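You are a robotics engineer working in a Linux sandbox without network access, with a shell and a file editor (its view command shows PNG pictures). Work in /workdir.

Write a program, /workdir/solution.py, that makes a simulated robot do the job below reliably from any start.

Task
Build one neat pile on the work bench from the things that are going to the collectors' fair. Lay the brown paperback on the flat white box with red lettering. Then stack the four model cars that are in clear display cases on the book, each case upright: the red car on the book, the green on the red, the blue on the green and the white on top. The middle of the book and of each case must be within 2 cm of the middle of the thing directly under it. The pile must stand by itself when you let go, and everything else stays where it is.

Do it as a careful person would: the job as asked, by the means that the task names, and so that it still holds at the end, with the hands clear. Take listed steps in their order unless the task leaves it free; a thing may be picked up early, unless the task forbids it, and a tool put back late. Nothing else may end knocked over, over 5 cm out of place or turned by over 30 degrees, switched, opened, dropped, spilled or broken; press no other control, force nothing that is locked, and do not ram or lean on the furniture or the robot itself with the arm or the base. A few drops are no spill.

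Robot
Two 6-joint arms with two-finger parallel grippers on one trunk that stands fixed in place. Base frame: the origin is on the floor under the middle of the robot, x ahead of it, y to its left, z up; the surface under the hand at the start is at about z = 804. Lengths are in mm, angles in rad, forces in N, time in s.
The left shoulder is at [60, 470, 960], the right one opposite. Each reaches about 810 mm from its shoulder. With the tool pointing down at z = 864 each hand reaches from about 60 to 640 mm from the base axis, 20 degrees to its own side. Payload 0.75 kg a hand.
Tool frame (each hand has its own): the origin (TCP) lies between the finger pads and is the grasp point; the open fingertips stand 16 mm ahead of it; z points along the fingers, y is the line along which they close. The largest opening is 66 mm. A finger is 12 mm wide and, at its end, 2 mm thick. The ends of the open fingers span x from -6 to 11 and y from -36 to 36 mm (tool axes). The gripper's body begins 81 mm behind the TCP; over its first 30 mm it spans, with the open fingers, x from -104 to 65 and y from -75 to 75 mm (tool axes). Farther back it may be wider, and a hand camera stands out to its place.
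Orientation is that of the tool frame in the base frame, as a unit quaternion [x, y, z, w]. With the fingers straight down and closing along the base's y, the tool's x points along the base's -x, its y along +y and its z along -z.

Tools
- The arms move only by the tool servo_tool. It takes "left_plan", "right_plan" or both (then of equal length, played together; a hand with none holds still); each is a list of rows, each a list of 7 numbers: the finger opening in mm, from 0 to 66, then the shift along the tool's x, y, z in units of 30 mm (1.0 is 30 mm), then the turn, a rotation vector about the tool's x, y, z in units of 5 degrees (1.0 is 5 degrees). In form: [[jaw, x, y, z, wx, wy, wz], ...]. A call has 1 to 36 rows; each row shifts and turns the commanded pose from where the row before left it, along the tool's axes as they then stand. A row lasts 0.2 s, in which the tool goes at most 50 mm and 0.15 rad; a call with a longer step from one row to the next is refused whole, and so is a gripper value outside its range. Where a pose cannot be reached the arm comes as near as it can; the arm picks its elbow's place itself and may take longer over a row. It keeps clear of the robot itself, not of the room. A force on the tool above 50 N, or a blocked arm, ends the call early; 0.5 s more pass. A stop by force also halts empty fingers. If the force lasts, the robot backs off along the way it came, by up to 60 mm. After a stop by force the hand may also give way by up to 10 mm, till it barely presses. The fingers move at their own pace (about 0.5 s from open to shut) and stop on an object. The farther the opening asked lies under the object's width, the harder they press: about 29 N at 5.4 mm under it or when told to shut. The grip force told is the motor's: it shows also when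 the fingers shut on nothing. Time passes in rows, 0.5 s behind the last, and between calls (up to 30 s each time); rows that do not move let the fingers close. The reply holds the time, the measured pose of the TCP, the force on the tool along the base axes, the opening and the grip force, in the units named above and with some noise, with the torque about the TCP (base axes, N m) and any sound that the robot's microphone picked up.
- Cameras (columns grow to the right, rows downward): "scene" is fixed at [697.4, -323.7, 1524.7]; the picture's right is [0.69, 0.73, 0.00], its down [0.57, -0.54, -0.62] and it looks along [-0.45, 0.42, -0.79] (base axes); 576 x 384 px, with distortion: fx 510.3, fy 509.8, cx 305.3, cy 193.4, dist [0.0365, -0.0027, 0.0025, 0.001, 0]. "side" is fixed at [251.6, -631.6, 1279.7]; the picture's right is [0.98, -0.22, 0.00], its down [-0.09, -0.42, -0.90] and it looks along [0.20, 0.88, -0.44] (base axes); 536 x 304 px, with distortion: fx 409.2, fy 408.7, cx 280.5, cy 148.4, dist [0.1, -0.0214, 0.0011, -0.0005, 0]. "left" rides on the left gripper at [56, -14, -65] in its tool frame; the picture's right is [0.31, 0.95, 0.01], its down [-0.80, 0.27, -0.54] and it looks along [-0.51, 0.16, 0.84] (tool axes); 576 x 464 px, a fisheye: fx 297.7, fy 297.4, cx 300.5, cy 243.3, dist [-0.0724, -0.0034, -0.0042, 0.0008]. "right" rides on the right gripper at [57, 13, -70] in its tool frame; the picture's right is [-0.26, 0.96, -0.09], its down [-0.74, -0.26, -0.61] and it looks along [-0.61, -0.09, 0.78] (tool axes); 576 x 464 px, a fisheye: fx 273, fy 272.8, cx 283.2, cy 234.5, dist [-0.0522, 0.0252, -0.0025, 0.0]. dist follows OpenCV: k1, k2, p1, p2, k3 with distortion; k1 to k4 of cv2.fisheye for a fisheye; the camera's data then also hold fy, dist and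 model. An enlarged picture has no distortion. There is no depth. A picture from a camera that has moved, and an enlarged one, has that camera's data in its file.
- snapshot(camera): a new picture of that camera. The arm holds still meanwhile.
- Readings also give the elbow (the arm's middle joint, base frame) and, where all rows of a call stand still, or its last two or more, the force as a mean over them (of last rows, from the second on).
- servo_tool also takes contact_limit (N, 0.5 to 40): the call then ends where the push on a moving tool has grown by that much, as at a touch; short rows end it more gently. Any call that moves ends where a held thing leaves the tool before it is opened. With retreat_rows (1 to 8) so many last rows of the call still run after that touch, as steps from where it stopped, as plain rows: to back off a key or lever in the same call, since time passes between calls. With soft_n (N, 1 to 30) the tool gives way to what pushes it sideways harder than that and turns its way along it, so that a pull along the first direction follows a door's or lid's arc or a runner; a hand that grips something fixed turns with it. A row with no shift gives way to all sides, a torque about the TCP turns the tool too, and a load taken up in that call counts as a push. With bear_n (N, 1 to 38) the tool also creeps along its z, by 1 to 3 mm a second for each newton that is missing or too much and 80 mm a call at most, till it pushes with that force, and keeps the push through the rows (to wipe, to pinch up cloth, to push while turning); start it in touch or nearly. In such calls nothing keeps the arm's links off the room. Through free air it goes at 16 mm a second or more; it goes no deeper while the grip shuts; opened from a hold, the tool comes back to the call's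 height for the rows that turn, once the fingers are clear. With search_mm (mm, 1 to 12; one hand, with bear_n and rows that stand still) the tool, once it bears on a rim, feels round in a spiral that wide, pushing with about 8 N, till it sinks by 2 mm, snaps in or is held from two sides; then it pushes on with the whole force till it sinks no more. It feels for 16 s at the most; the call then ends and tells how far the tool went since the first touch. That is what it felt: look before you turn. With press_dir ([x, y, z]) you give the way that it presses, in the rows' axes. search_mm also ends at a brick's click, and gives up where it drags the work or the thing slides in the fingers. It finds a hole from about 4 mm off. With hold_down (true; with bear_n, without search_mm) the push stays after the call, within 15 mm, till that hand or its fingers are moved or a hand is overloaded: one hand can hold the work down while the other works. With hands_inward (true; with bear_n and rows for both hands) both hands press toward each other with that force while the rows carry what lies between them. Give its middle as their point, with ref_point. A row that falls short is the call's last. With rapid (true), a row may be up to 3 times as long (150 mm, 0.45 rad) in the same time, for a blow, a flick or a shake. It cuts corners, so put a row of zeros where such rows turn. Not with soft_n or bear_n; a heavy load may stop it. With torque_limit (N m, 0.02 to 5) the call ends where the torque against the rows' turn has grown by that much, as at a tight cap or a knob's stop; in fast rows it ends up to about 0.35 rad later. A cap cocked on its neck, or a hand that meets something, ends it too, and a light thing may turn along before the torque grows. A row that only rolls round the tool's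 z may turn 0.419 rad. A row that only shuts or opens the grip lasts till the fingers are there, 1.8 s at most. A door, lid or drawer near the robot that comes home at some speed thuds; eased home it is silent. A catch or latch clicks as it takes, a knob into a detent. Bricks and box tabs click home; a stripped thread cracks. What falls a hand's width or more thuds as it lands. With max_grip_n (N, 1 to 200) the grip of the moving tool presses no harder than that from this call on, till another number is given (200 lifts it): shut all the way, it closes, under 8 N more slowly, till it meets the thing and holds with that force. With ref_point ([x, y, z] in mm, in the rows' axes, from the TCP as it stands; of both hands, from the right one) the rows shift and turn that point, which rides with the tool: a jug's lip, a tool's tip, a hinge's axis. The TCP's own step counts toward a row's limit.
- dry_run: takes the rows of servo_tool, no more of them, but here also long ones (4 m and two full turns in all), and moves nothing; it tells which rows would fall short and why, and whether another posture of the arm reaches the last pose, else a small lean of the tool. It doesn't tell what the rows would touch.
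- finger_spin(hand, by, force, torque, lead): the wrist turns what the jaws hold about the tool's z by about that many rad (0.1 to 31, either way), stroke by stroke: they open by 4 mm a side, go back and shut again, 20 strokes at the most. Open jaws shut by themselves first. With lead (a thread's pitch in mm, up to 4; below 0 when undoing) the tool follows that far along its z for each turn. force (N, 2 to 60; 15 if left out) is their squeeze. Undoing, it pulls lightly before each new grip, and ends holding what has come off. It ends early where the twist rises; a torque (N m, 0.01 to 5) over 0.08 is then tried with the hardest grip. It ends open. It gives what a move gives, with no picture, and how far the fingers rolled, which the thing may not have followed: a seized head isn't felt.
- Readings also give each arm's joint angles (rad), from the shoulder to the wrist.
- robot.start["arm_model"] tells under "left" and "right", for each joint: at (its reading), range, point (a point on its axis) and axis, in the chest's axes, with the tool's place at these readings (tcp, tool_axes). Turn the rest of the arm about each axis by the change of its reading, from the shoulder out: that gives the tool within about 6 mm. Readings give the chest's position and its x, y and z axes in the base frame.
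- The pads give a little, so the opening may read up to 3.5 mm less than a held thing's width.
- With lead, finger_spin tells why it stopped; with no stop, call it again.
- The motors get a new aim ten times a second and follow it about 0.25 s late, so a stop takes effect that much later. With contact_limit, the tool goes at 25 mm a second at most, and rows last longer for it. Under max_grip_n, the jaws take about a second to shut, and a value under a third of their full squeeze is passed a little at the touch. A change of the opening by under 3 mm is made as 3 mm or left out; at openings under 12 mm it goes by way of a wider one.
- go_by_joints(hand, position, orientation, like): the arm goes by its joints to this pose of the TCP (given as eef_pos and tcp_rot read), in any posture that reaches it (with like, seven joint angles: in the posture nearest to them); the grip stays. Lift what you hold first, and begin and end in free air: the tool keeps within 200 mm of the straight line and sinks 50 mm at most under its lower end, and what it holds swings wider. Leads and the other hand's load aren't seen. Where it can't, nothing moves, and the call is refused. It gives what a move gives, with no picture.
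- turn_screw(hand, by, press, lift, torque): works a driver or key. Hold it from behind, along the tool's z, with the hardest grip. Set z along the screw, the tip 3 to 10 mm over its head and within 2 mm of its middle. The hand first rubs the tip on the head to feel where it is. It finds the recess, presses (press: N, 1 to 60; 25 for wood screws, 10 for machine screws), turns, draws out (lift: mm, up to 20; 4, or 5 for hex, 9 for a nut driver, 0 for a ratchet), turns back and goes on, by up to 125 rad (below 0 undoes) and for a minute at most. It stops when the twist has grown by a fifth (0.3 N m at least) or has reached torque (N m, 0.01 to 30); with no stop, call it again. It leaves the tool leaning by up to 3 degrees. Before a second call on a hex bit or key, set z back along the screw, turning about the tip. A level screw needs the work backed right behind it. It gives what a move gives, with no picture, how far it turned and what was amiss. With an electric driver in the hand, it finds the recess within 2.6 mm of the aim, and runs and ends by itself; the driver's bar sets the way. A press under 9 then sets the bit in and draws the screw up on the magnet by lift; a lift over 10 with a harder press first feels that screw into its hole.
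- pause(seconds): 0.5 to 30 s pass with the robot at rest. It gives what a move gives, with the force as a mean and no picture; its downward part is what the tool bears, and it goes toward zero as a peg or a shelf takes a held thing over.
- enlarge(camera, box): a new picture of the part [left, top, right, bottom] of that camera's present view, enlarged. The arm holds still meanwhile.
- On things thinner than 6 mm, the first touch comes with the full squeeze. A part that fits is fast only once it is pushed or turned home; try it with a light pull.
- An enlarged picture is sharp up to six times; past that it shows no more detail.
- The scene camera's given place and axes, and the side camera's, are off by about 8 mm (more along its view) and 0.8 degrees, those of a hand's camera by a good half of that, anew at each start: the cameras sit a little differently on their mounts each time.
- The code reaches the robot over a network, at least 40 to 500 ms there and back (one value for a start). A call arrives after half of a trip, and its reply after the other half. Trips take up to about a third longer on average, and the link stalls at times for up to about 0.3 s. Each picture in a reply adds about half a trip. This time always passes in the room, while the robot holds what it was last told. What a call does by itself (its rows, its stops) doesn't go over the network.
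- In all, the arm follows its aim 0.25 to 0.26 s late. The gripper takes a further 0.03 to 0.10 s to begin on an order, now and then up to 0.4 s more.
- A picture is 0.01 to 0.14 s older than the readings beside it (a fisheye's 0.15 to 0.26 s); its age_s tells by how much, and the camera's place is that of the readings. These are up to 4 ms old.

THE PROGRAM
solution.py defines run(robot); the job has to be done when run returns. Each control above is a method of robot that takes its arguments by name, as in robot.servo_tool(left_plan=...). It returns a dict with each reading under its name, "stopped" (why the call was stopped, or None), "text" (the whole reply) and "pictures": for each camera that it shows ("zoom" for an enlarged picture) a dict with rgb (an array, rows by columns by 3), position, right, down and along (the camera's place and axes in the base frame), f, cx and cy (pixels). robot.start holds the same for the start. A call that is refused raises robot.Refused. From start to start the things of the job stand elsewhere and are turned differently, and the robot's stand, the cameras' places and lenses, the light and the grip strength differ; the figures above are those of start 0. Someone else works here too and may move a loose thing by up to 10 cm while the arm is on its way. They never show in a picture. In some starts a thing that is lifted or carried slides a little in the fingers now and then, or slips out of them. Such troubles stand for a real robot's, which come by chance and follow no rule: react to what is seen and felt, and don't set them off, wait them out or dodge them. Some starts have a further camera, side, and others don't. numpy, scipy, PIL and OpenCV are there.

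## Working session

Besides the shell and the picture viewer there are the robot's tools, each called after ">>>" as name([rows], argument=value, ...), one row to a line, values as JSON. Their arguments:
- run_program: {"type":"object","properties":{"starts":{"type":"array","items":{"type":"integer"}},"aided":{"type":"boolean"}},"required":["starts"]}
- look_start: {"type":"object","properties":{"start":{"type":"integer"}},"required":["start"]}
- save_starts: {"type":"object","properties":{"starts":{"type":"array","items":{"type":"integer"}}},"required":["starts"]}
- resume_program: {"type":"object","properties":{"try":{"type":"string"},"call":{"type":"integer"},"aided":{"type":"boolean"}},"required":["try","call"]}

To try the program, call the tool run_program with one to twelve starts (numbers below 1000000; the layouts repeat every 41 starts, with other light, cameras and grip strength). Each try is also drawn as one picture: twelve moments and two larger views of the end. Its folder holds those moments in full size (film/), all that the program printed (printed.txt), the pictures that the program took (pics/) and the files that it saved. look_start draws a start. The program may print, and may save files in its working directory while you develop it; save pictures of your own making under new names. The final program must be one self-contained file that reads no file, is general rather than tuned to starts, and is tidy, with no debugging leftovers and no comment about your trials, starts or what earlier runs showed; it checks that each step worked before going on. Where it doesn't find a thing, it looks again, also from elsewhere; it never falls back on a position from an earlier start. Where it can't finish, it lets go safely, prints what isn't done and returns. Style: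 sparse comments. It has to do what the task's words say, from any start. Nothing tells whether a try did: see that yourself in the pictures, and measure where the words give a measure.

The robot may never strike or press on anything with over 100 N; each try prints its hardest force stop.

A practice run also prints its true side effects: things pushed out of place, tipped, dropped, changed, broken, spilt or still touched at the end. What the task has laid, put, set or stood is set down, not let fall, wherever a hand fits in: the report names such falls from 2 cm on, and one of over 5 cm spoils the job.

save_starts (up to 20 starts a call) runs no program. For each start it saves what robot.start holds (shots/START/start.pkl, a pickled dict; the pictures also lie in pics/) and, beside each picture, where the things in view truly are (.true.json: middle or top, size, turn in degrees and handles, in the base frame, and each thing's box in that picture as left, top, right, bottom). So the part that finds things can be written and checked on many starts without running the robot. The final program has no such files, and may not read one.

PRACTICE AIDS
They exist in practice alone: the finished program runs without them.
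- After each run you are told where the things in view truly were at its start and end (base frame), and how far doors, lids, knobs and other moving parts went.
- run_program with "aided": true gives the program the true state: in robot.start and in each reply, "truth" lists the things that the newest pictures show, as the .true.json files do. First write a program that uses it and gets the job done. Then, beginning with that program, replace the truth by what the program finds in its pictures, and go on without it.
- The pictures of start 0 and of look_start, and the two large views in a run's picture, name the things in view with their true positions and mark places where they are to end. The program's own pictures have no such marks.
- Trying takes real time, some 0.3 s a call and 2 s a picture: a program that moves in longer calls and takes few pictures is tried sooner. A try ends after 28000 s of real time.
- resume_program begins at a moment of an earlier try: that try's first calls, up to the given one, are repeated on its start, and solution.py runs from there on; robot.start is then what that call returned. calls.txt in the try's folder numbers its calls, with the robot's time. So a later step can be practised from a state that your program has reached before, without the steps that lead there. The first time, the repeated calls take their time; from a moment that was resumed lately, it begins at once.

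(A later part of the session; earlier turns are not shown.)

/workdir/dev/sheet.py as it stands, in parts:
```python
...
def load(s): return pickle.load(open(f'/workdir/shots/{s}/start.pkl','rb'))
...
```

```bash
cd /workdir; ls runs/*; ls runs/004_start0/pics; cut -c1-260 runs/004_start0/printed.txt | grep -v -E '^(right_|chest|left_(elbow|joint|finger|gripper))' | head -60; cat runs/004_start0/calls.txt | cut -c1-150 | head -8
```

```text
calls.txt
film
film.png
log.pkl
pics
printed.txt
solution.py
000_left.json
000_left.png
000_right.json
000_right.png
000_scene.json
000_scene.png
000_side.json
000_side.png
022_left.json
022_left.png
023_zoom.json
023_zoom.png
024_zoom.json
024_zoom.png
030_left.json
030_left.png
/workdir/runs/004_start0 3.13.15 (main, Aug  5 2026, 12:25:43) [GCC 15.3.0] ['Refused', '__class__', '__copy__', '__deepcopy__', '__delattr__', '__dict__', '__dir__', '__doc__', '__eq__', '__firstlineno__', '__format__', '__ge__', '__getattr__', '__getattribut
dict_keys(['stopped', 'text', 't', 'left_eef_pos', 'left_tcp_rot', 'left_wrist_force', 'left_wrist_torque', 'left_gripper_width', 'left_finger_force', 'left_joint angles', 'left_elbow', 'right_eef_pos', 'right_tcp_rot', 'right_wrist_force', 'right_wrist_torque
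[{'name': 'paperback', 'centre': [480.0, 252.0, 867.0], 'size': [22.0, 112.0, 178.0], 'yaw': -93.0, 'tilt': 90, 'foot_top_z': [856.0, 878.0]}, {'name': 'document box', 'centre': [353.0, 88.0, 819.0], 'size': [120.0, 90.0, 30.0], 'yaw': 67.0, 'tilt': 0, 'foot_t
zero 0.9 [305.9, 179.3, 1064.6] [0.0, 1.0, 0.006, -0.004] [-1.7, 3.1, -3.2] None [] 1.0
zero 1.9 [305.9, 179.3, 1064.6] [0.0, 1.0, 0.006, -0.004] [-2.4, 4.0, -2.7] None [] 2.0
zero 2.8 [305.9, 179.3, 1064.6] [0.0, 1.0, 0.006, -0.004] [-2.7, 3.3, -2.9] None [] 3.1
t: 2.8
left_eef_pos: [305.9, 179.3, 1064.6]
left_tcp_rot: [0.0, 1.0, 0.006, -0.004]
left_wrist_force: [-2.7, 3.3, -2.9]
left_mean force: [-2.51, 3.5, -3.27]
left_wrist_torque: [-0.28, -0.13, -0.01]
left joints allow a turn about the tool's z of: [3.84, -2.094]
cmd [ 355.8  179.  1064.6] 4.0 [355.3, 181.6, 1066.1] [0.0, 1.0, 0.005, -0.004] [-13.2, 11.1, -10.7] None [] 4.2
cmd [ 405.8  179.  1064.6] 5.1 [404.1, 181.9, 1064.9] [0.0, 1.0, 0.005, -0.004] [-16.4, 13.4, -11.7] None [] 5.4
cmd [ 405.8  179.  1014.6] 6.3 [408.2, 179.7, 1018.7] [0.0, 1.0, 0.003, -0.002] [5.5, -3.6, 7.5] None [] 6.8
cmd [ 405.8  179.  1064.6] 7.4 [405.9, 180.2, 1064.9] [0.001, 1.0, 0.005, -0.004] [-16.4, 15.2, -10.9] None [] 8.0
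cmd [ 405.8  179.  1061.6] 8.4 [406.5, 179.7, 1065.7] [0.001, 1.0, 0.004, -0.003] [2.8, -0.7, 5.3] None [] 8.9
cmd [ 405.8  179.  1058.6] 9.3 [406.9, 179.5, 1063.5] [0.001, 1.0, 0.003, -0.003] [7.3, -5.1, 8.3] None [] 9.8
cmd [ 405.8  179.  1055.6] 10.3 [406.7, 179.7, 1058.6] [0.001, 1.0, 0.005, -0.004] [9.0, -6.5, 8.3] None [] 10.6
cmd [ 408.8  179.  1055.6] 11.3 [407.2, 180.0, 1058.3] [0.0, 1.0, 0.005, -0.004] [-13.5, 9.6, -6.9] None [] 11.8
cmd [ 411.8  179.  1055.6] 12.3 [410.2, 178.7, 1056.8] [0.0, 1.0, 0.005, -0.004] [-16.7, 13.9, -11.0] None [] 12.8
cmd [ 414.8  179.  1055.6] 13.3 [413.2, 178.8, 1056.3] [0.0, 1.0, 0.005, -0.004] [-18.0, 14.4, -11.6] None [] 13.7
cmd [ 414.8  182.  1055.6] 14.2 [415.0, 181.1, 1056.1] [0.0, 1.0, 0.005, -0.004] [6.8, -6.9, 7.6] None [] 14.6
cmd [ 414.8  185.  1055.6] 15.1 [415.9, 183.1, 1054.6] [0.0, 1.0, 0.006, -0.006] [10.0, -8.0, 8.5] None [] 15.5
cmd [ 414.8  182.  1055.6] 16.1 [415.7, 183.3, 1054.2] [0.0, 1.0, 0.007, -0.007] [-0.9, 2.3, -1.9] None [] 16.3
cmd [ 414.8  179.  1055.6] 17.1 [414.7, 181.3, 1054.9] [0.001, 1.0, 0.006, -0.006] [-17.0, 14.3, -11.6] None [] 17.5
pause 18.8 [414.7, 181.2, 1054.9] [0.001, 1.0, 0.006, -0.005] [-15.8, 13.6, -11.2] None [] 19.1
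t: 18.8
left_eef_pos: [414.7, 181.2, 1054.9]
left_tcp_rot: [0.001, 1.0, 0.006, -0.005]
left_wrist_force: [-15.8, 13.6, -11.2]
left_mean force: [-15.73, 14.03, -11.13]
left_wrist_torque: [-0.25, -0.26, -0.05]
taken dict_keys(['stopped', 'text', 'taken', 'truth', 'pictures'])
1.48 times; it has an f, cx and cy of its own dict_keys(['stopped', 'text', '1.48 times; it has an f, cx and cy of its own', 'truth', 'pictures']) {'position': array([ 697.4, -323.7, 1524.7]), 'right': array([0.687 , 0.7266, 0.    ]), 'down': array([ 0.5719, -
2.59 times; it has an f, cx and cy of its own dict_keys(['stopped', 'text', '2.59 times; it has an f, cx and cy of its own', 'truth', 'pictures']) {'position': array([ 359.1,  165.1, 1120.3]), 'right': array([-0.3095,  0.9509,  0.004 ]), 'down': array([0.806 ,
left hand would fall short: row 1 (row 1: the arm is stretched; short by 517.0 mm and 0.0 rad; no clear posture reaches the last pose from here) dict_keys(['stopped', 'text', 'left hand would fall short', 'truth', 'pictures'])
joints 21.7 [504.7, 113.0, 891.0] [0.0, 1.0, 0.01, -0.01] [-26.2, 20.3, -2.9] None [] 23.5
t: 21.7
left_eef_pos: [504.7, 113.0, 891.0]
left_tcp_rot: [0.0, 1.0, 0.01, -0.01]
left_wrist_force: [-26.2, 20.3, -2.9]
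left_wrist_torque: [0.25, 0.26, 0.05]
zero 22.6 [505.1, 112.6, 891.1] [0.0, 1.0, 0.01, -0.01] [-26.1, 20.6, -2.8] None [] 24.6
down30 23.7 [506.4, 112.0, 864.5] [0.0, 1.0, 0.004, -0.004] [7.9, -7.1, 6.7] None [] 25.7
1 0.9 s servo_tool
2 1.9 s servo_tool
3 2.8 s servo_tool
4 4.0 s servo_tool
5 5.1 s servo_tool
6 6.3 s servo_tool
7 7.4 s servo_tool
8 8.4 s servo_tool
```

```bash
cd /workdir; python3 - <<'E'
import cv2,numpy as np
d='runs/004_start0/pics/'
ims=[cv2.imread(d+n) for n in('022_left.png','030_left.png','023_zoom.png','024_zoom.png')]
c=np.zeros((1050,1160,3),np.uint8)
for im,(y,x) in zip(ims,[(0,0),(0,580),(470,0),(470,580)]): c[y:y+im.shape[0],x:x+im.shape[1]]=im
cv2.imwrite('view/a.png',c)
E
cat runs/004_start0/pics/030_left.json
```

```text
{"position": [450.2, 96.2, 928.4], "right": [-0.3106, 0.9506, 0.0006], "down": [0.8039, 0.2624, 0.5338], "along": [0.5072, 0.1663, -0.8456], "f": 297.7, "cx": 300.5, "cy": 243.3, "fy": 297.4, "dist": [-0.0724, -0.0034, -0.0042, 0.0008], "model": "fisheye", "age_s": 0.239}
```

View /workdir/view/a.png

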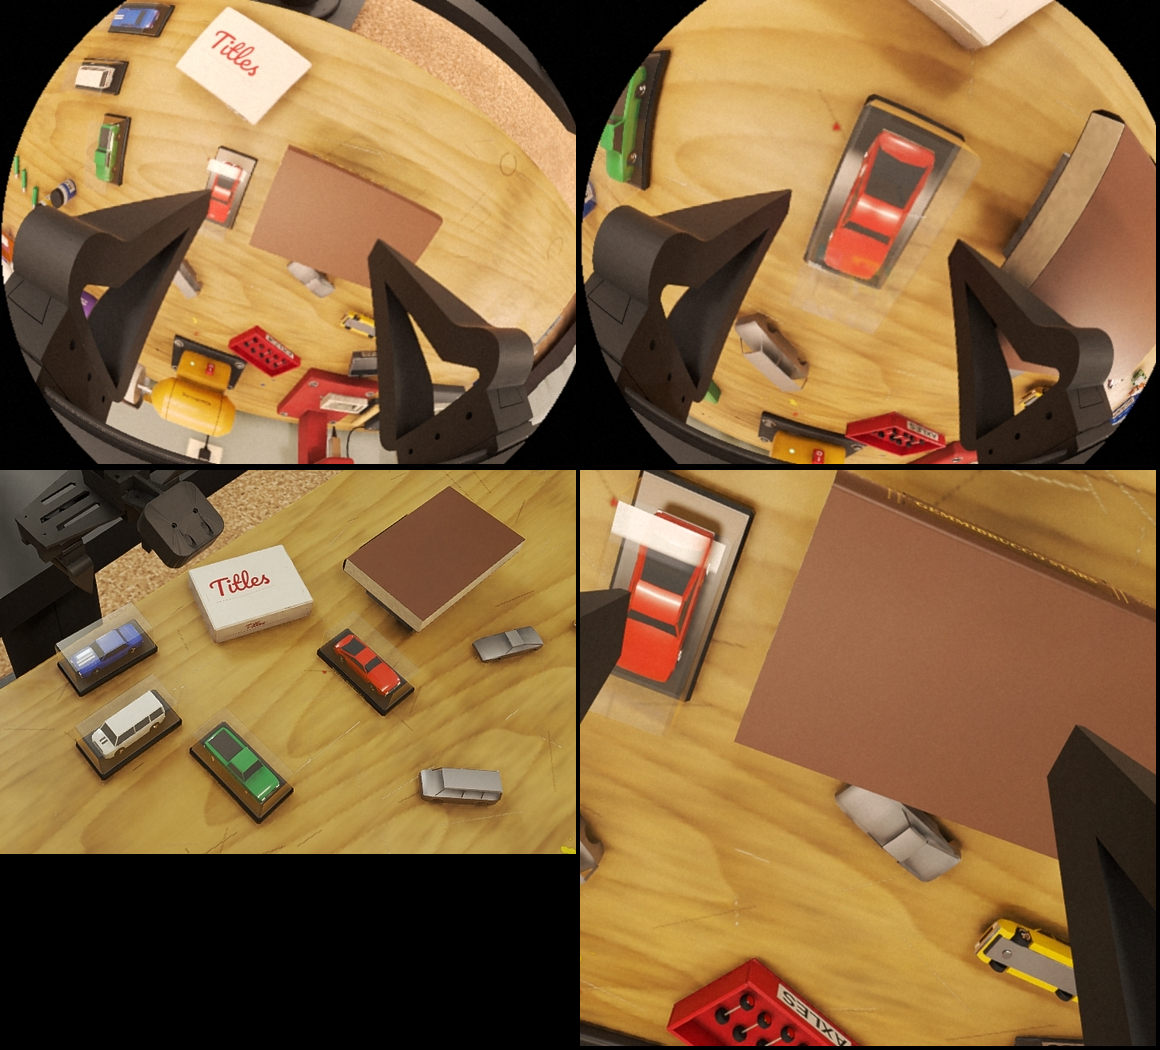

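```bash
cd /workdir; cat > dev/base.py <<'E'
import numpy as np, cv2
from scipy.spatial.transform import Rotation as Rot

def rotvec(w): return Rot.from_rotvec(w).as_matrix()
def rz(a): c,s=np.cos(a),np.sin(a); return np.array([[c,-s,0],[s,c,0],[0,0,1.]])
def ry(a): c,s=np.cos(a),np.sin(a); return np.array([[c,0,s],[0,1.,0],[-s,0,c]])
def rx(a): c,s=np.cos(a),np.sin(a); return np.array([[1.,0,0],[0,c,-s],[0,s,c]])
def T(R,p):
    M=np.eye(4); M[:3,:3]=R; M[:3,3]=p; return M
def inv(M): return T(M[:3,:3].T,-M[:3,:3].T@M[:3,3])
def app(M,P): return np.asarray(P)@M[:3,:3].T+M[:3,3]
def logR(R): return Rot.from_matrix(R).as_rotvec()
def read(r,h): return T(Rot.from_quat(r[h+'_tcp_rot']).as_matrix(),r[h+'_eef_pos'])

class Kin:
    def __init__(s,start,h):
        m=start['arm_model'][h]; P=np.array(m['point']); s.h=h
        s.sh=P[1]+np.array(start['chest position'])
        s.l1=np.linalg.norm(P[3]-P[1]); s.l2=np.linalg.norm(P[5]-P[3]); s.l3=np.linalg.norm(np.array(m['tcp'])-P[5])
        s.bend=np.arccos((P[3,2]-P[1,2])/s.l1)-m['at'][1]
        s.bend=np.arctan2(60,300)
        s.sg=m['axis'][0][2]; s.rng=np.array(m['range'])
    def frames(s,q):
        R0=rz(s.sg*q[0]); R1=R0@ry(q[1]+s.bend); el=s.sh+R1[:,2]*s.l1
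        R2=R0@ry(q[1]+q[3]); w=el+R2[:,2]*s.l2
        R3=R2@rz(s.sg*q[4]); R4=R3@ry(q[5]); R=R4@rz(s.sg*q[6])
        axes=np.array([s.sg*R0[:,2],R0[:,1],np.zeros(3),R0[:,1],s.sg*R2[:,2],R3[:,1],s.sg*R[:,2]])
        pts=np.array([s.sh,s.sh,s.sh,el,w,w,w])
        return T(R,w+R[:,2]*s.l3),axes,pts
    def fk(s,q): return s.frames(q)[0]
    def jac(s,q):
        M,a,p=s.frames(q); return np.vstack([np.cross(a,M[:3,3]-p).T,a.T])
    def ik(s,M):
        R=M[:3,:3]; w=M[:3,3]-R[:,2]*s.l3-s.sh; d=np.linalg.norm(w)
        if d>s.l1+s.l2-1: return []
        az=np.arctan2(w[1],w[0]); e=np.arctan2(np.hypot(w[0],w[1]),w[2])
        a1=np.arccos((s.l1**2+d*d-s.l2**2)/(2*s.l1*d)); a2=np.arccos((s.l2**2+d*d-s.l1**2)/(2*s.l2*d))
        q1=e-a1-s.bend; q3=e+a2-q1
        W=(rz(az)@ry(q1+q3)).T@R; out=[]
        for sg in(1,-1):
            q=np.array([s.sg*az,q1,0,q3,s.sg*np.arctan2(sg*W[1,2],sg*W[0,2]),sg*np.arccos(np.clip(W[2,2],-1,1)),s.sg*np.arctan2(sg*W[2,1],-sg*W[2,0])])
            if np.all(q>=s.rng[:,0]-1e-9) and np.all(q<=s.rng[:,1]+1e-9): out.append(q)
        return out

def tool(az,tilt,roll=0):
    return rz(np.radians(az))@ry(np.pi-np.radians(tilt))@rz(np.radians(roll))

class Cam:
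    def __init__(s,p):
        s.rgb=p['rgb']; s.f=np.array([p['f'],p.get('fy',p['f'])]); s.c=np.array([p['cx'],p['cy']])
        s.model=p.get('model'); s.k=p.get('dist')
        U,_,V=np.linalg.svd(np.array([p['right'],p['down'],p['along']]).T)
        s.T=T(U@V,p['position'])
    def pix(s,C):
        x,y,z=C[...,0],C[...,1],C[...,2]
        if s.model=='fisheye':
            r=np.maximum(np.hypot(x,y),1e-9); t=np.arctan2(r,z); t2=np.minimum(t,1.45)**2; k=s.k
            g=t*(1+t2*(k[0]+t2*(k[1]+t2*(k[2]+t2*k[3]))))/r; u,v=x*g,y*g
        else:
            z=np.maximum(z,1e-3); u,v=x/z,y/z
            if s.model=='radial':
                k=s.k; r2=np.minimum(u*u+v*v,1.5); g=1+r2*(k[0]+r2*(k[1]+r2*k[4]))
                u,v=u*g+2*k[2]*u*v+k[3]*(r2+2*u*u),v*g+k[2]*(r2+2*v*v)+2*k[3]*u*v
        return np.stack([u,v],-1)*s.f+s.c
    def proj(s,P,M=None):
        M=s.T if M is None else M
        return s.pix((np.asarray(P,float)-M[:3,3])@M[:3,:3])
    def rays(s,uv):
        uv=np.asarray(uv,float).reshape(-1,1,2); K=np.array([[s.f[0],0,s.c[0]],[0,s.f[1],s.c[1]],[0,0,1]])
        if s.model=='fisheye':
            n=(uv[:,0]-s.c)/s.f; d=np.maximum(np.linalg.norm(n,axis=1),1e-9); t=d.copy(); k=s.k
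            for _ in range(12):
                t2=np.minimum(t,1.45)**2; t=d/(1+t2*(k[0]+t2*(k[1]+t2*(k[2]+t2*k[3]))))
            return np.c_[n/d[:,None]*np.sin(t)[:,None],np.cos(t)]
        n=cv2.undistortPoints(uv,K,np.array(s.k) if s.model else None)[:,0]
        v=np.c_[n,np.ones(len(n))]; return v/np.linalg.norm(v,axis=1)[:,None]
    def on_plane(s,uv,z,M=None):
        M=s.T if M is None else M
        d=s.rays(uv)@M[:3,:3].T; return M[:3,3]+d*((z-M[2,3])/d[:,2])[:,None]
E
cat > solution.py <<'E'
import sys; sys.path.insert(0,'/workdir/dev')
from base import *
import pickle
def run(robot):
    st=robot.start; K={h:Kin(st,h) for h in('left','right')}
    log=dict(start=st,tiles=[],views=[])
    def go(h,M):
        qs=K[h].ik(M)
        if not qs: return None
        q=min(qs,key=lambda q:abs(q[4]))
        try: return robot.go_by_joints(hand=h,position=M[:3,3].tolist(),orientation=Rot.from_matrix(M[:3,:3]).as_quat().tolist(),like=q.tolist())
        except robot.Refused as e: print('refused',e)
    park={'left':T(tool(-60,0),[200,280,1100]),'right':T(tool(60,0),[200,-280,1100])}
    for h in K: go(h,park[h])
    log['scene']=robot.snapshot(camera='scene'); log['side']=robot.snapshot(camera='side')
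    c=Cam(log['scene']['pictures']['scene'])
    for x,y in[(380,-230),(380,0),(380,230),(550,-230),(550,0),(550,230)]:
        u,v=c.proj([x,y,800]); H,W=c.rgb.shape[:2]
        u=np.clip(u,90,W-90); v=np.clip(v,70,H-70)
        log['tiles'].append(robot.enlarge(camera='scene',box=[int(u-90),int(v-70),int(u+90),int(v+70)]))
    rng=np.random.default_rng(1)
    for h,s in(('left',1),('right',-1)):
        n=0
        while n<20:
            side=h=='left' and n>=14
            M=T(tool(-s*rng.uniform(-10,100),75 if side else rng.uniform(0,50),rng.choice([-90,90]) if side else 0),[rng.uniform(300,540),s*rng.uniform(-60,280),rng.uniform(1010,1060) if side else rng.uniform(965,1080)])
            r=go(h,M)
            if r is None: continue
            r=robot.pause(seconds=0.5)
            p=robot.snapshot(camera=h); n+=1
            log['views'].append((h,M,r,p))
            print(h,M[:3,3].round(),(read(r,h)[:3,3]-M[:3,3]).round(1),np.degrees(logR(read(r,h)[:3,:3]@M[:3,:3].T)).round(1),r[h+'_wrist_force'],r['stopped'],r['t'])
        go(h,park[h])
    pickle.dump(log,open('log.pkl','wb'))
E
python3 - <<'E'
import sys; sys.path.insert(0,'dev')
from base import *; from sheet import load
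for s in (0,1,5):
  d=load(s)
  for h in('left','right'):
    k=Kin(d,h); M=read(d,h); q=d[h+'_joint angles']
    print(k.l1,k.l2,k.l3,(k.fk(q)[:3,3]-M[:3,3]).round(1),logR(k.fk(q)[:3,:3].T@M[:3,:3]).round(3),k.ik(M)[0].round(3),q)
E
```

```text
305.9048708340552 299.9246738766252 199.72135589365502 [ 0.3 -0.3  0.9] [-0.002 -0.001 -0.   ] [ 0.87   0.081  0.     1.456 -0.002  1.619  0.868] [0.869, 0.082, 0.0, 1.452, 0.0, 1.621, 0.867]
305.8003433614815 300.0083332175958 199.72443516004745 [-0.3  0.3  0.1] [ 0.001 -0.003  0.   ] [ 9.340e-01  4.300e-01  0.000e+00  1.145e+00 -1.000e-03  1.581e+00
  9.340e-01] [0.934, 0.431, 0.0, 1.143, 0.002, 1.583, 0.934]
305.8561099602229 299.9352930216783 199.72040456598316 [ 0.   0.2 -0.5] [-0.001 -0.003 -0.002] [-0.618  0.037  0.     1.562 -0.002  1.576 -0.618] [-0.618, 0.04, 0.0, 1.56, -0.002, 1.578, -0.62]
305.8978587698842 299.9703985395892 199.71714998967914 [-0.   0.8  0.4] [ 0.    -0.002  0.002] [ 6.780e-01  7.000e-03  0.000e+00  1.618e+00 -1.000e-03  1.528e+00
  6.760e-01] [0.679, 0.009, 0.0, 1.614, 0.0, 1.531, 0.675]
305.81819762728315 300.0478795125871 199.72205686903985 [0.5 0.6 0.6] [ 0.003 -0.     0.   ] [-0.701  0.039  0.     1.536  0.     1.601 -0.703] [-0.7, 0.04, 0.0, 1.532, -0.002, 1.602, -0.702]
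305.8791101072448 299.95377977281765 199.8180172056564 [-0.1  0.5  0.2] [ 0.001 -0.     0.001] [ 1.045e+00  1.870e-01  0.000e+00  1.301e+00 -1.000e-03  1.667e+00
  1.042e+00] [1.045, 0.188, 0.0, 1.299, 0.0, 1.667, 1.042]
```

>>> run_program(starts=[0,23,33], aided=true)

```text
start 0: the program ran to its end; ended at 161 s after 132 calls; force stops 0; side effects: none; picture: runs/005_start0/film.png
truly, at the start (base frame, mm): paperback middle [480.0, 252.0, 867.0], turned -93.0 degrees; document box middle [353.0, 88.0, 819.0], turned 67.0 degrees; cased model car middle [509.0, 111.0, 827.0], turned -4.0 degrees; cased model car middle [499.0, -71.0, 827.0], turned -1.0 degrees; cased model car middle [304.0, -85.0, 827.0], turned -97.0 degrees; cased model car middle [392.0, -126.0, 827.0], turned -94.0 degrees; parts box middle [480.0, 251.0, 830.0], turned -93.0 degrees; paint jar cap middle [585.0, -170.0, 844.0], turned -108.0 degrees; paint jar middle [585.0, -170.0, 821.0], turned -108.0 degrees; paint jar cap middle [630.0, -235.0, 844.0], turned -63.0 degrees; paint jar middle [630.0, -235.0, 821.0], turned -63.0 degrees; dull fastback body shell middle [597.0, 255.0, 812.0], turned -118.0 degrees; dull van body shell middle [658.0, 73.0, 817.0], turned -137.0 degrees; paint jar cap middle [702.0, -158.0, 844.0], turned -101.0 degrees; flat rechargeable battery middle [632.0, -297.0, 811.0], turned -18.0 degrees; paint jar middle [702.0, -158.0, 821.0], turned -101.0 degrees
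truly, at the end (base frame, mm): paperback middle [480.0, 252.0, 867.0], turned -93.0 degrees; document box middle [353.0, 88.0, 819.0], turned 67.0 degrees; cased model car middle [509.0, 111.0, 827.0], turned -4.0 degrees; cased model car middle [499.0, -71.0, 827.0], turned -1.0 degrees; cased model car middle [304.0, -85.0, 827.0], turned -97.0 degrees; cased model car middle [392.0, -126.0, 827.0], turned -94.0 degrees; parts box middle [480.0, 251.0, 830.0], turned -93.0 degrees
truly, parts that move: front wheels turns from 0 (shut) to 360 (open) degrees: -0 at the start, -0 to -0 on the way, -0 at the end; front wheels turns from 0 (shut) to 360 (open) degrees: -0 at the start, -0 to -0 on the way, -0 at the end; rear wheels turns from 0 (shut) to 360 (open) degrees: -0 at the start, -0 to -0 on the way, -0 at the end; rear wheels turns from 0 (shut) to 360 (open) degrees: -0 at the start, -0 to -0 on the way, -0 at the end; front wheels turns from 0 (shut) to 360 (open) degrees: -0 at the start, -0 to -0 on the way, -0 at the end; rear wheels turns from 0 (shut) to 360 (open) degrees: -0 at the start, -0 to -0 on the way, -0 at the end; press lever turns from 0 (shut) to 85 (open) degrees: -0 at the start, -0 to -0 on the way, -0 at the end; battery contact spring slides from 0 (shut) to 2 (open) mm: -0 at the start, -0 to -0 on the way, -0 at the end
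 0. ] [18.7, -14.2, 8.6] None 51.7
left [ 515.   84. 1033.] [ -1.3   2.4 -10.3] [ 1.1  1.2 -0.3] [-22.3, 23.1, -10.6] None 54.8
left [ 521.  221. 1054.] [  2.5  -2.9 -18.6] [ 0.9  1.3 -0.4] [12.7, -11.4, -2.8] None 60.0
left [ 359.  201. 1021.] [ 1.3 -1.2 -9.1] [0.8 1.2 0.2] [12.6, -7.9, -3.3] None 65.4
left [ 498.   -4. 1029.] [  0.7   2.7 -12.2] [1.4 0.7 0.3] [-17.3, 11.9, 0.3] None 71.0
left [4.66e+02 1.00e+00 1.03e+03] [  2.5  -2.3 -26.9] [1.9 1.4 0.2] [11.7, -16.6, -4.0] None 75.0
left [ 401.  -24. 1042.] [  0.9   1.6 -11.2] [ 1.2  1.  -0.1] [-7.8, 26.9, -2.4] None 80.6
left [ 474.  162. 1032.] [  1.1  -2.8 -17.8] [ 1.6  1.8 -0.3] [13.0, -10.1, -2.5] None 85.3
right [ 494.  -56. 1028.] [-3.6 -1.5 -9.1] [-1.4  1.1 -0.2] [-23.4, -16.3, -7.6] None 92.3
right [358. -27. 973.] [  1.4  -1.4 -23. ] [-2.6  1.4 -0.1] [7.2, 19.9, -2.2] None 96.6
right [ 467.   16. 1008.] [ -2.4  -0.2 -10.3] [-0.6  0.6  0.1] [-16.8, -25.3, -7.8] None 99.9
right [ 409. -139. 1062.] [  1.1   2.6 -18.2] [-1.8  1.8  0.1] [11.0, 11.8, 2.1] None 103.3
right [408. -65. 978.] [-1.3 -3.2 -7.7] [-0.9  0.7 -0.3] [-14.1, -15.4, -4.5] None 106.3
right [ 375.  -46. 1031.] [-0.4 -1.9 -7.4] [-0.7  0.7  0.3] [-13.9, -23.6, -11.0] None 109.8
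right [ 490. -198. 1034.] [  2.1   0.9 -22.6] [-1.3  2.5  0.2] [23.9, 7.5, 1.9] None 114.0
right [ 420.   34. 1021.] [ -0.3  -3.6 -10.2] [-1.4  0.9 -0.1] [-20.0, -23.2, -6.7] None 117.2
right [ 421. -207.  999.] [  0.8   3.  -18. ] [-0.9  1.9  0.5] [16.8, 14.0, 1.5] None 120.7
right [ 336. -268. 1011.] [ 0.4  0.8 -9.1] [-1.   1.3  0.2] [14.1, 6.4, 4.9] None 124.2
right [ 330. -189.  987.] [ 0.7 -1.4  0.2] [-0.2  0.  -0.2] [1.0, 3.6, 7.9] None 128.3
right [ 425.  -45. 1010.] [-3.4 -1.5 -8.7] [-0.9  0.6  0.2] [-13.7, -14.9, -5.2] None 131.9
right [ 537. -198. 1006.] [-1.8  0.8 -7.8] [-0.5  0.8  0.1] [-30.0, -14.6, -10.9] None 135.3
right [ 392. -111.  967.] [  1.   -1.4 -20.1] [-1.6  1.7 -0.1] [14.4, 13.5, 0.2] None 138.9
right [ 369. -194. 1016.] [ -0.2   1.9 -13. ] [-1.6  1.5  0.3] [11.9, 11.2, 1.5] None 142.2
right [ 304.  -43. 1080.] [ 0.2 -2.3 -8.3] [-1.1  0.4 -0.1] [-2.2, -18.1, -6.8] None 145.8
right [ 445. -214. 1037.] [  1.    1.9 -16.7] [-1.4  1.8  0.1] [12.0, 11.7, 1.4] None 149.0
right [ 306.  -92. 1008.] [-0.1 -3.1 -5.5] [-0.7  0.3 -0.3] [-3.0, -11.2, -2.2] None 152.3
right [ 353. -131. 1010.] [-2.8 -1.1 -6. ] [-0.8  0.3 -0. ] [-12.7, -14.0, -6.8] None 155.5
right [ 507. -189. 1034.] [-4.2 -0.4 -8.3] [-0.9  1.3  0.1] [-19.5, -7.9, -5.0] None 158.9

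start 23: the program ran to its end; ended at 133 s after 132 calls; force stops 0; side effects: none; picture: runs/005_start23/film.png
truly, at the start (base frame, mm): paperback middle [438.0, 288.0, 864.0], turned -93.0 degrees; document box middle [331.0, -18.0, 814.0], turned 121.0 degrees; cased model car middle [424.0, 150.0, 822.0], turned 4.0 degrees; cased model car middle [484.0, -46.0, 822.0], turned -2.0 degrees; cased model car middle [300.0, -189.0, 822.0], turned -109.0 degrees; cased model car middle [394.0, -270.0, 822.0], turned -85.0 degrees; parts box middle [438.0, 287.0, 826.0], turned -93.0 degrees; paint jar cap middle [558.0, -159.0, 839.0], turned -35.0 degrees; paint jar middle [558.0, -159.0, 816.0], turned -35.0 degrees; dull fastback body shell middle [561.0, 225.0, 807.0], turned -104.0 degrees; flat rechargeable battery middle [525.0, -247.0, 806.0], turned -62.0 degrees; dull van body shell middle [616.0, 157.0, 813.0], turned -79.0 degrees; polishing compound bar middle [606.0, 7.0, 811.0], turned 3.0 degrees; paint jar cap middle [647.0, -86.0, 839.0], turned -113.0 degrees; front wheels middle [573.0, 349.0, 816.0], turned to -0.0 degrees (shut 0.0, open 360.0); paint jar middle [647.0, -86.0, 816.0], turned -113.0 degrees
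truly, at the end (base frame, mm): paperback middle [438.0, 288.0, 864.0], turned -93.0 degrees; document box middle [331.0, -18.0, 814.0], turned 121.0 degrees; cased model car middle [424.0, 150.0, 822.0], turned 4.0 degrees; cased model car middle [484.0, -46.0, 822.0], turned -2.0 degrees; cased model car middle [300.0, -189.0, 822.0], turned -109.0 degrees; cased model car middle [394.0, -270.0, 822.0], turned -85.0 degrees; parts box middle [438.0, 287.0, 826.0], turned -93.0 degrees; flat rechargeable battery middle [525.0, -247.0, 806.0], turned -62.0 degrees
truly, parts that move: front wheels turns from 0 (shut) to 360 (open) degrees: -0 at the start, -0 to -0 on the way, -0 at the end; front wheels turns from 0 (shut) to 360 (open) degrees: -0 at the start, -0 to -0 on the way, -0 at the end; rear wheels turns from 0 (shut) to 360 (open) degrees: -0 at the start, -0 to -0 on the way, -0 at the end; front wheels turns from 0 (shut) to 360 (open) degrees: -0 at the start, -0 to -0 on the way, -0 at the end; buffing wheel turns from 0 (shut) to 360 (open) degrees: 0 at the start, 0 to 0 on the way, 0 at the end; battery contact spring slides from 0 (shut) to 2 (open) mm: -0 at the start, -0 to -0 on the way, -0 at the end
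-19.6] [ 1.5  2.2 -0.1] [11.5, -9.0, 2.9] None 41.0
left [ 515.   84. 1033.] [-0.5  2.2 -8.6] [ 0.8  1.2 -0.1] [-19.6, 21.3, -9.0] None 43.5
left [ 521.  221. 1054.] [  2.4  -1.7 -20. ] [1.2 1.7 0. ] [12.1, -11.3, -4.1] None 48.0
left [ 359.  201. 1021.] [  0.8  -1.3 -10. ] [ 0.5  1.6 -0. ] [12.2, -6.8, -3.8] None 52.9
left [ 498.   -4. 1029.] [  0.4   2.9 -10.6] [1.1 0.7 0.1] [-16.2, 11.3, 0.4] None 57.8
left [4.66e+02 1.00e+00 1.03e+03] [  2.5  -1.5 -29. ] [2.3 1.6 0.1] [11.0, -16.4, -4.8] None 61.2
left [ 401.  -24. 1042.] [ -2.5  -0.3 -10.3] [ 1.   1.  -0.2] [-6.7, 24.5, -2.0] None 66.2
left [ 474.  162. 1032.] [  0.3  -2.8 -19.4] [ 1.2  1.9 -0.3] [11.6, -9.0, -4.2] None 70.1
right [ 494.  -56. 1028.] [ -2.7  -1.5 -10.1] [-1.2  1.3  0.1] [-21.9, -15.5, -6.2] None 76.3
right [358. -27. 973.] [  1.5  -1.7 -22.1] [-2.5  1.  -0.4] [7.0, 18.9, -2.5] None 80.0
right [ 467.   16. 1008.] [-2.2 -0.5 -9.9] [-1.   0.8 -0.1] [-16.9, -24.4, -6.9] None 82.7
right [ 409. -139. 1062.] [  1.7   2.9 -18.1] [-1.5  1.6 -0.1] [12.5, 14.4, 4.8] None 85.5
right [408. -65. 978.] [-0.9 -3.5 -7.8] [-0.9  0.8 -0.2] [-14.6, -17.2, -5.5] None 87.9
right [ 375.  -46. 1031.] [-0.1 -1.6 -7.8] [-0.7  0.5  0.2] [-11.0, -20.6, -9.1] None 90.7
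right [ 490. -198. 1034.] [  1.5   1.1 -22.2] [-1.2  2.6  0.2] [23.1, 9.0, 3.2] None 94.2
right [ 420.   34. 1021.] [-0.1 -2.9 -9.9] [-1.4  0.8  0.2] [-19.1, -21.9, -7.2] None 96.8
right [ 421. -207.  999.] [  1.    2.5 -17.2] [-1.   1.9  0.4] [15.6, 12.3, 1.0] None 99.6
right [ 336. -268. 1011.] [ 0.7  0.1 -9.3] [-0.9  1.6  0.1] [13.3, 6.3, 4.8] None 102.6
right [ 330. -189.  987.] [ 0.7 -1.3  0.2] [-0.3  0.1 -0.4] [1.2, 1.9, 8.8] None 106.1
right [ 425.  -45. 1010.] [-2.5 -1.7 -8.7] [-0.8  0.6  0.2] [-14.4, -15.1, -5.4] None 109.1
right [ 537. -198. 1006.] [-1.3  0.1 -8.2] [-0.4  0.7 -0. ] [-18.5, -8.0, -5.1] None 112.0
right [ 392. -111.  967.] [  0.4  -1.4 -20.2] [-2.   1.7  0. ] [15.7, 14.8, 1.2] None 114.9
right [ 369. -194. 1016.] [ -0.    1.7 -12.3] [-1.4  1.4  0.2] [10.4, 9.9, 2.7] None 117.6
right [ 304.  -43. 1080.] [ 0.2 -2.3 -7.7] [-1.   0.8  0.2] [-2.4, -17.9, -6.8] None 120.8
right [ 445. -214. 1037.] [  0.8   1.6 -16. ] [-1.3  1.4 -0.1] [10.6, 10.3, 2.1] None 123.4
right [ 306.  -92. 1008.] [ 0.3 -0.7 -2.4] [ 0.   0.4 -0.1] [-0.7, -2.9, 2.4] None 125.8
right [ 353. -131. 1010.] [-2.  -1.8 -6.3] [-0.7  0.6  0.3] [-12.7, -13.8, -7.5] None 128.4
right [ 507. -189. 1034.] [-3.3 -1.  -8.1] [-0.8  1.2 -0.2] [-19.4, -7.5, -6.7] None 131.2

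start 33: the program ran to its end; ended at 195 s after 132 calls; force stops 0; side effects: none; picture: runs/005_start33/film.png
truly, at the start (base frame, mm): paperback middle [548.0, 307.0, 862.0], turned -97.0 degrees; document box middle [357.0, 21.0, 819.0], turned -92.0 degrees; cased model car middle [532.0, 175.0, 828.0], turned -15.0 degrees; cased model car middle [541.0, 28.0, 828.0], turned 7.0 degrees; cased model car middle [349.0, -167.0, 828.0], turned -86.0 degrees; cased model car middle [514.0, -139.0, 828.0], turned -86.0 degrees; paint jar cap middle [606.0, -131.0, 844.0], turned -125.0 degrees; paint jar middle [606.0, -131.0, 821.0], turned -125.0 degrees; flat rechargeable battery middle [583.0, -246.0, 811.0], turned -32.0 degrees
truly, at the end (base frame, mm): paperback middle [548.0, 307.0, 862.0], turned -97.0 degrees; document box middle [357.0, 21.0, 819.0], turned -92.0 degrees; cased model car middle [532.0, 175.0, 828.0], turned -15.0 degrees; cased model car middle [541.0, 28.0, 828.0], turned 7.0 degrees; cased model car middle [349.0, -167.0, 828.0], turned -86.0 degrees; cased model car middle [514.0, -139.0, 828.0], turned -86.0 degrees; parts box middle [548.0, 306.0, 828.0], turned -97.0 degrees
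truly, parts that move: front wheels turns from 0 (shut) to 360 (open) degrees: -0 at the start, -0 to -0 on the way, -0 at the end; rear wheels turns from 0 (shut) to 360 (open) degrees: -0 at the start, -0 to -0 on the way, -0 at the end
.3] [1.5 2.3 0.2] [19.7, -14.4, 7.5] None 64.4
left [ 515.   84. 1033.] [-1.1  1.5 -8.7] [ 0.9  1.1 -0.1] [-21.5, 21.8, -10.2] None 68.3
left [ 521.  221. 1054.] [  2.6  -2.5 -20.8] [1.3 1.8 0.1] [11.7, -11.9, -4.4] None 74.2
left [ 359.  201. 1021.] [  1.   -1.3 -11. ] [0.6 1.3 0. ] [13.0, -7.0, -6.0] None 80.4
left [ 498.   -4. 1029.] [  0.2   2.6 -11.5] [1.1 0.8 0.1] [-16.7, 11.9, 0.2] None 86.7
left [4.66e+02 1.00e+00 1.03e+03] [  1.8  -2.4 -29.6] [2.1 1.9 0.1] [12.1, -15.3, -5.6] None 91.4
left [ 401.  -24. 1042.] [ 0.   0.9 -9.7] [ 1.1  0.8 -0.1] [-5.7, 25.9, -1.8] None 97.8
left [ 474.  162. 1032.] [  1.9  -1.2 -20.3] [1.4 1.9 0. ] [13.3, -8.8, -3.7] None 103.2
right [ 494.  -56. 1028.] [-2.2 -0.7 -9.3] [-0.8  1.1  0.1] [-21.7, -15.3, -7.3] None 111.1
right [358. -27. 973.] [  1.2  -1.4 -21.6] [-2.2  0.9 -0.5] [6.9, 17.3, -2.8] None 116.2
right [ 467.   16. 1008.] [ -2.5  -0.2 -10. ] [-0.9  0.6 -0.2] [-16.2, -22.7, -7.0] None 120.3
right [ 409. -139. 1062.] [  1.1   2.3 -18. ] [-1.7  1.7  0.1] [11.6, 13.7, 4.3] None 124.4
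right [408. -65. 978.] [-0.2 -3.7 -7.7] [-0.8  0.6 -0.5] [-13.8, -14.3, -4.4] None 128.2
right [ 375.  -46. 1031.] [ 0.  -2.2 -8. ] [-0.9  0.7 -0.1] [-12.7, -20.5, -9.2] None 132.5
right [ 490. -198. 1034.] [  1.5   1.5 -22.6] [-1.1  2.4  0.1] [21.6, 7.5, 3.3] None 137.5
right [ 420.   34. 1021.] [ -0.2  -3.  -10.4] [-1.2  1.1  0.1] [-15.4, -17.3, -4.5] None 141.4
right [ 421. -207.  999.] [  0.4   1.6 -17.5] [-1.3  1.5  0.3] [15.6, 12.3, 2.0] None 145.5
right [ 336. -268. 1011.] [ 0.6  0.8 -9.2] [-0.9  1.6  0.3] [12.0, 7.5, 4.2] None 150.0
right [ 330. -189.  987.] [ 0.7 -1.7 -1.7] [-0.3  0.3 -0.2] [1.5, 2.4, 6.3] None 154.8
right [ 425.  -45. 1010.] [-2.9 -1.4 -8.1] [-0.7  0.7 -0.1] [-13.6, -12.9, -4.9] None 159.2
right [ 537. -198. 1006.] [-1.5 -0.1 -8.7] [-0.6  0.8 -0.3] [-22.3, -10.1, -8.1] None 163.4
right [ 392. -111.  967.] [  0.8  -1.3 -19.6] [-2.1  1.8  0.1] [14.7, 13.3, 2.8] None 167.9
right [ 369. -194. 1016.] [  0.1   1.6 -12.3] [-1.3  1.6  0.3] [10.0, 10.6, 1.1] None 172.0
right [ 304.  -43. 1080.] [-0.2 -2.2 -7.8] [-0.8  0.4  0.2] [-2.0, -16.6, -6.3] None 176.3
right [ 445. -214. 1037.] [  0.7   1.5 -15.7] [-1.2  1.7 -0. ] [11.8, 11.2, 2.1] None 180.3
right [ 306.  -92. 1008.] [ 0.2  0.  -0.7] [-0.  -0.  -0.3] [1.9, 0.0, 5.1] None 184.1
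right [ 353. -131. 1010.] [-2.4 -1.7 -6.4] [-0.8  0.4 -0. ] [-11.9, -12.7, -6.8] None 188.1
right [ 507. -189. 1034.] [-3.5 -1.  -9.2] [-1.   1.2  0.2] [-16.9, -6.7, -4.6] None 192.3
```

```bash
cd /workdir; cat > dev/ortho.py <<'E'
import sys; sys.path.insert(0,'/workdir/dev')
from base import *
import pickle
X0,Y0,NX,NY=220,-420,480,880
def grid(z,res=1.):
    x,y=np.meshgrid(X0+np.arange(int(NX/res))*res,Y0+np.arange(int(NY/res))*res,indexing='ij'); return np.stack([x,y,0*x+z],-1)
def warp(c,G,M=None):
    uv=c.proj(G,M).astype(np.float32)
    return cv2.remap(c.rgb,uv[...,0],uv[...,1],cv2.INTER_LINEAR)
def mosaic(log,z):
    G=grid(z); o=warp(Cam(log['scene']['pictures']['scene']),G)
    for t in log['tiles']:
        w=warp(Cam(t['pictures']['zoom']),G); m=cv2.erode((w.sum(2)>0).astype(np.uint8),np.ones((3,3)))>0; o[m]=w[m]
    return o
def hp(im):
    g=np.log(im.astype(np.float32)[...,1:].mean(2)+8)
    return cv2.GaussianBlur(g,(0,0),1.0)-cv2.GaussianBlur(g,(0,0),6)
if __name__=='__main__':
    rows=[]
    for s,z in((0,804),(23,799),(33,804)):
        log=pickle.load(open(f'runs/005_start{s}/log.pkl','rb'))
        o=mosaic(log,z); c=Cam(log['views'][2][3]['pictures']['left']); w=warp(c,grid(z))
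        f=lambda i:cv2.cvtColor(np.clip(128+hp(i)*1500,0,255).astype(np.uint8),cv2.COLOR_GRAY2BGR)
        rows.append(np.hstack([f(o),f(w)]))
    cv2.imwrite('view/a.png',np.vstack(rows))
E
python3 dev/ortho.py
```

```text
(no output)
```

View /workdir/view/a.png

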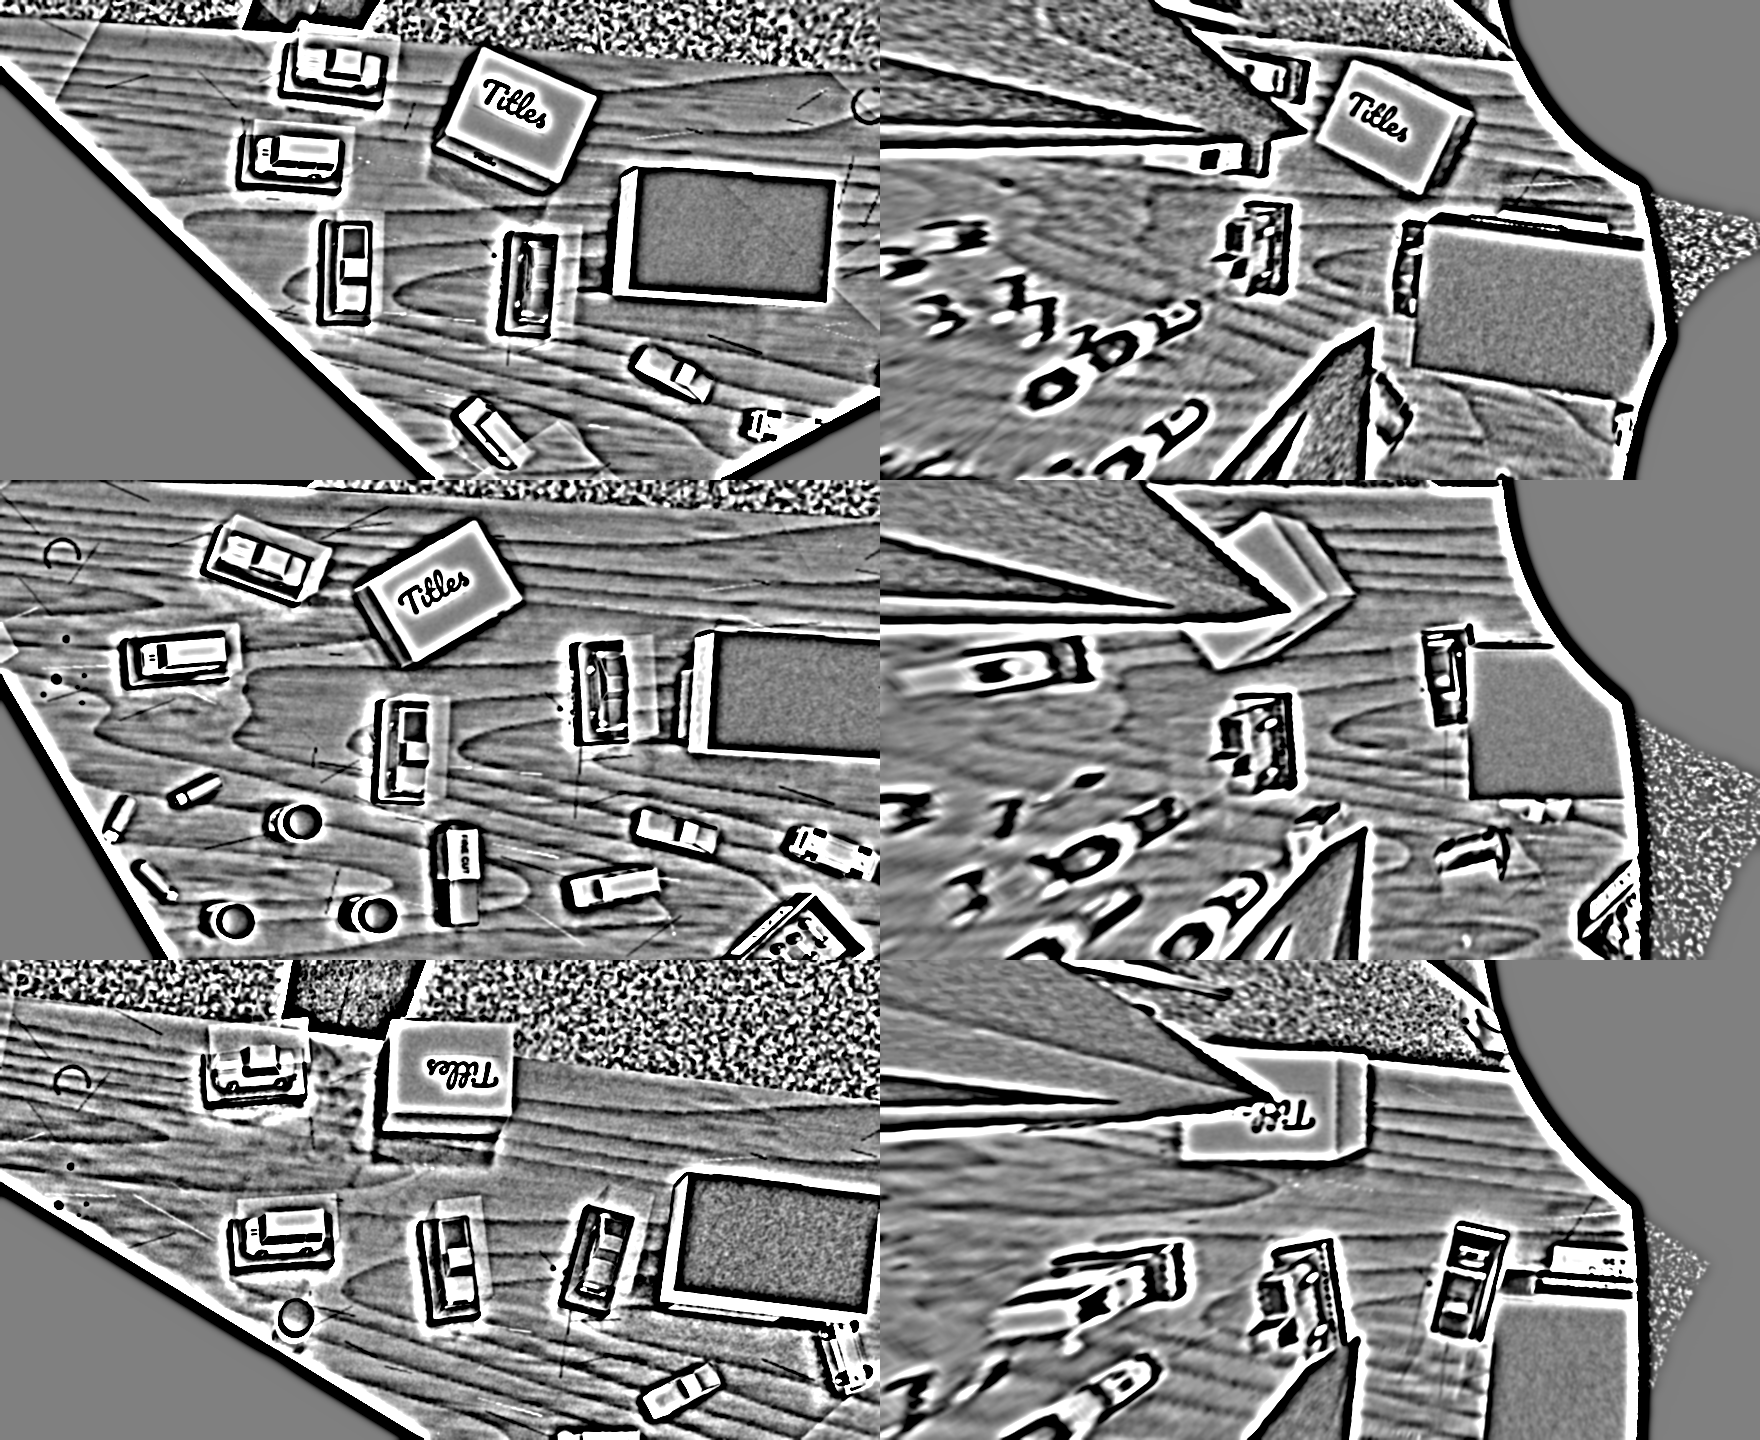

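```bash
cd /workdir; python3 - <<'E'
import sys; sys.path.insert(0,'dev')
from base import *
import pickle
ims=[]
for s,idx in((0,(0,1,2)),(23,(0,1,2)),(33,(0,4,5))):
    log=pickle.load(open(f'runs/005_start{s}/log.pkl','rb'))
    ims.append(np.hstack([log['tiles'][i]['pictures']['zoom']['rgb'][:440,:570,::-1] for i in idx]))
print(log['tiles'][0]['pictures']['zoom']['rgb'].shape)
cv2.imwrite('view/a.png',np.vstack(ims))
E
```

```text
(384, 576, 3)
```

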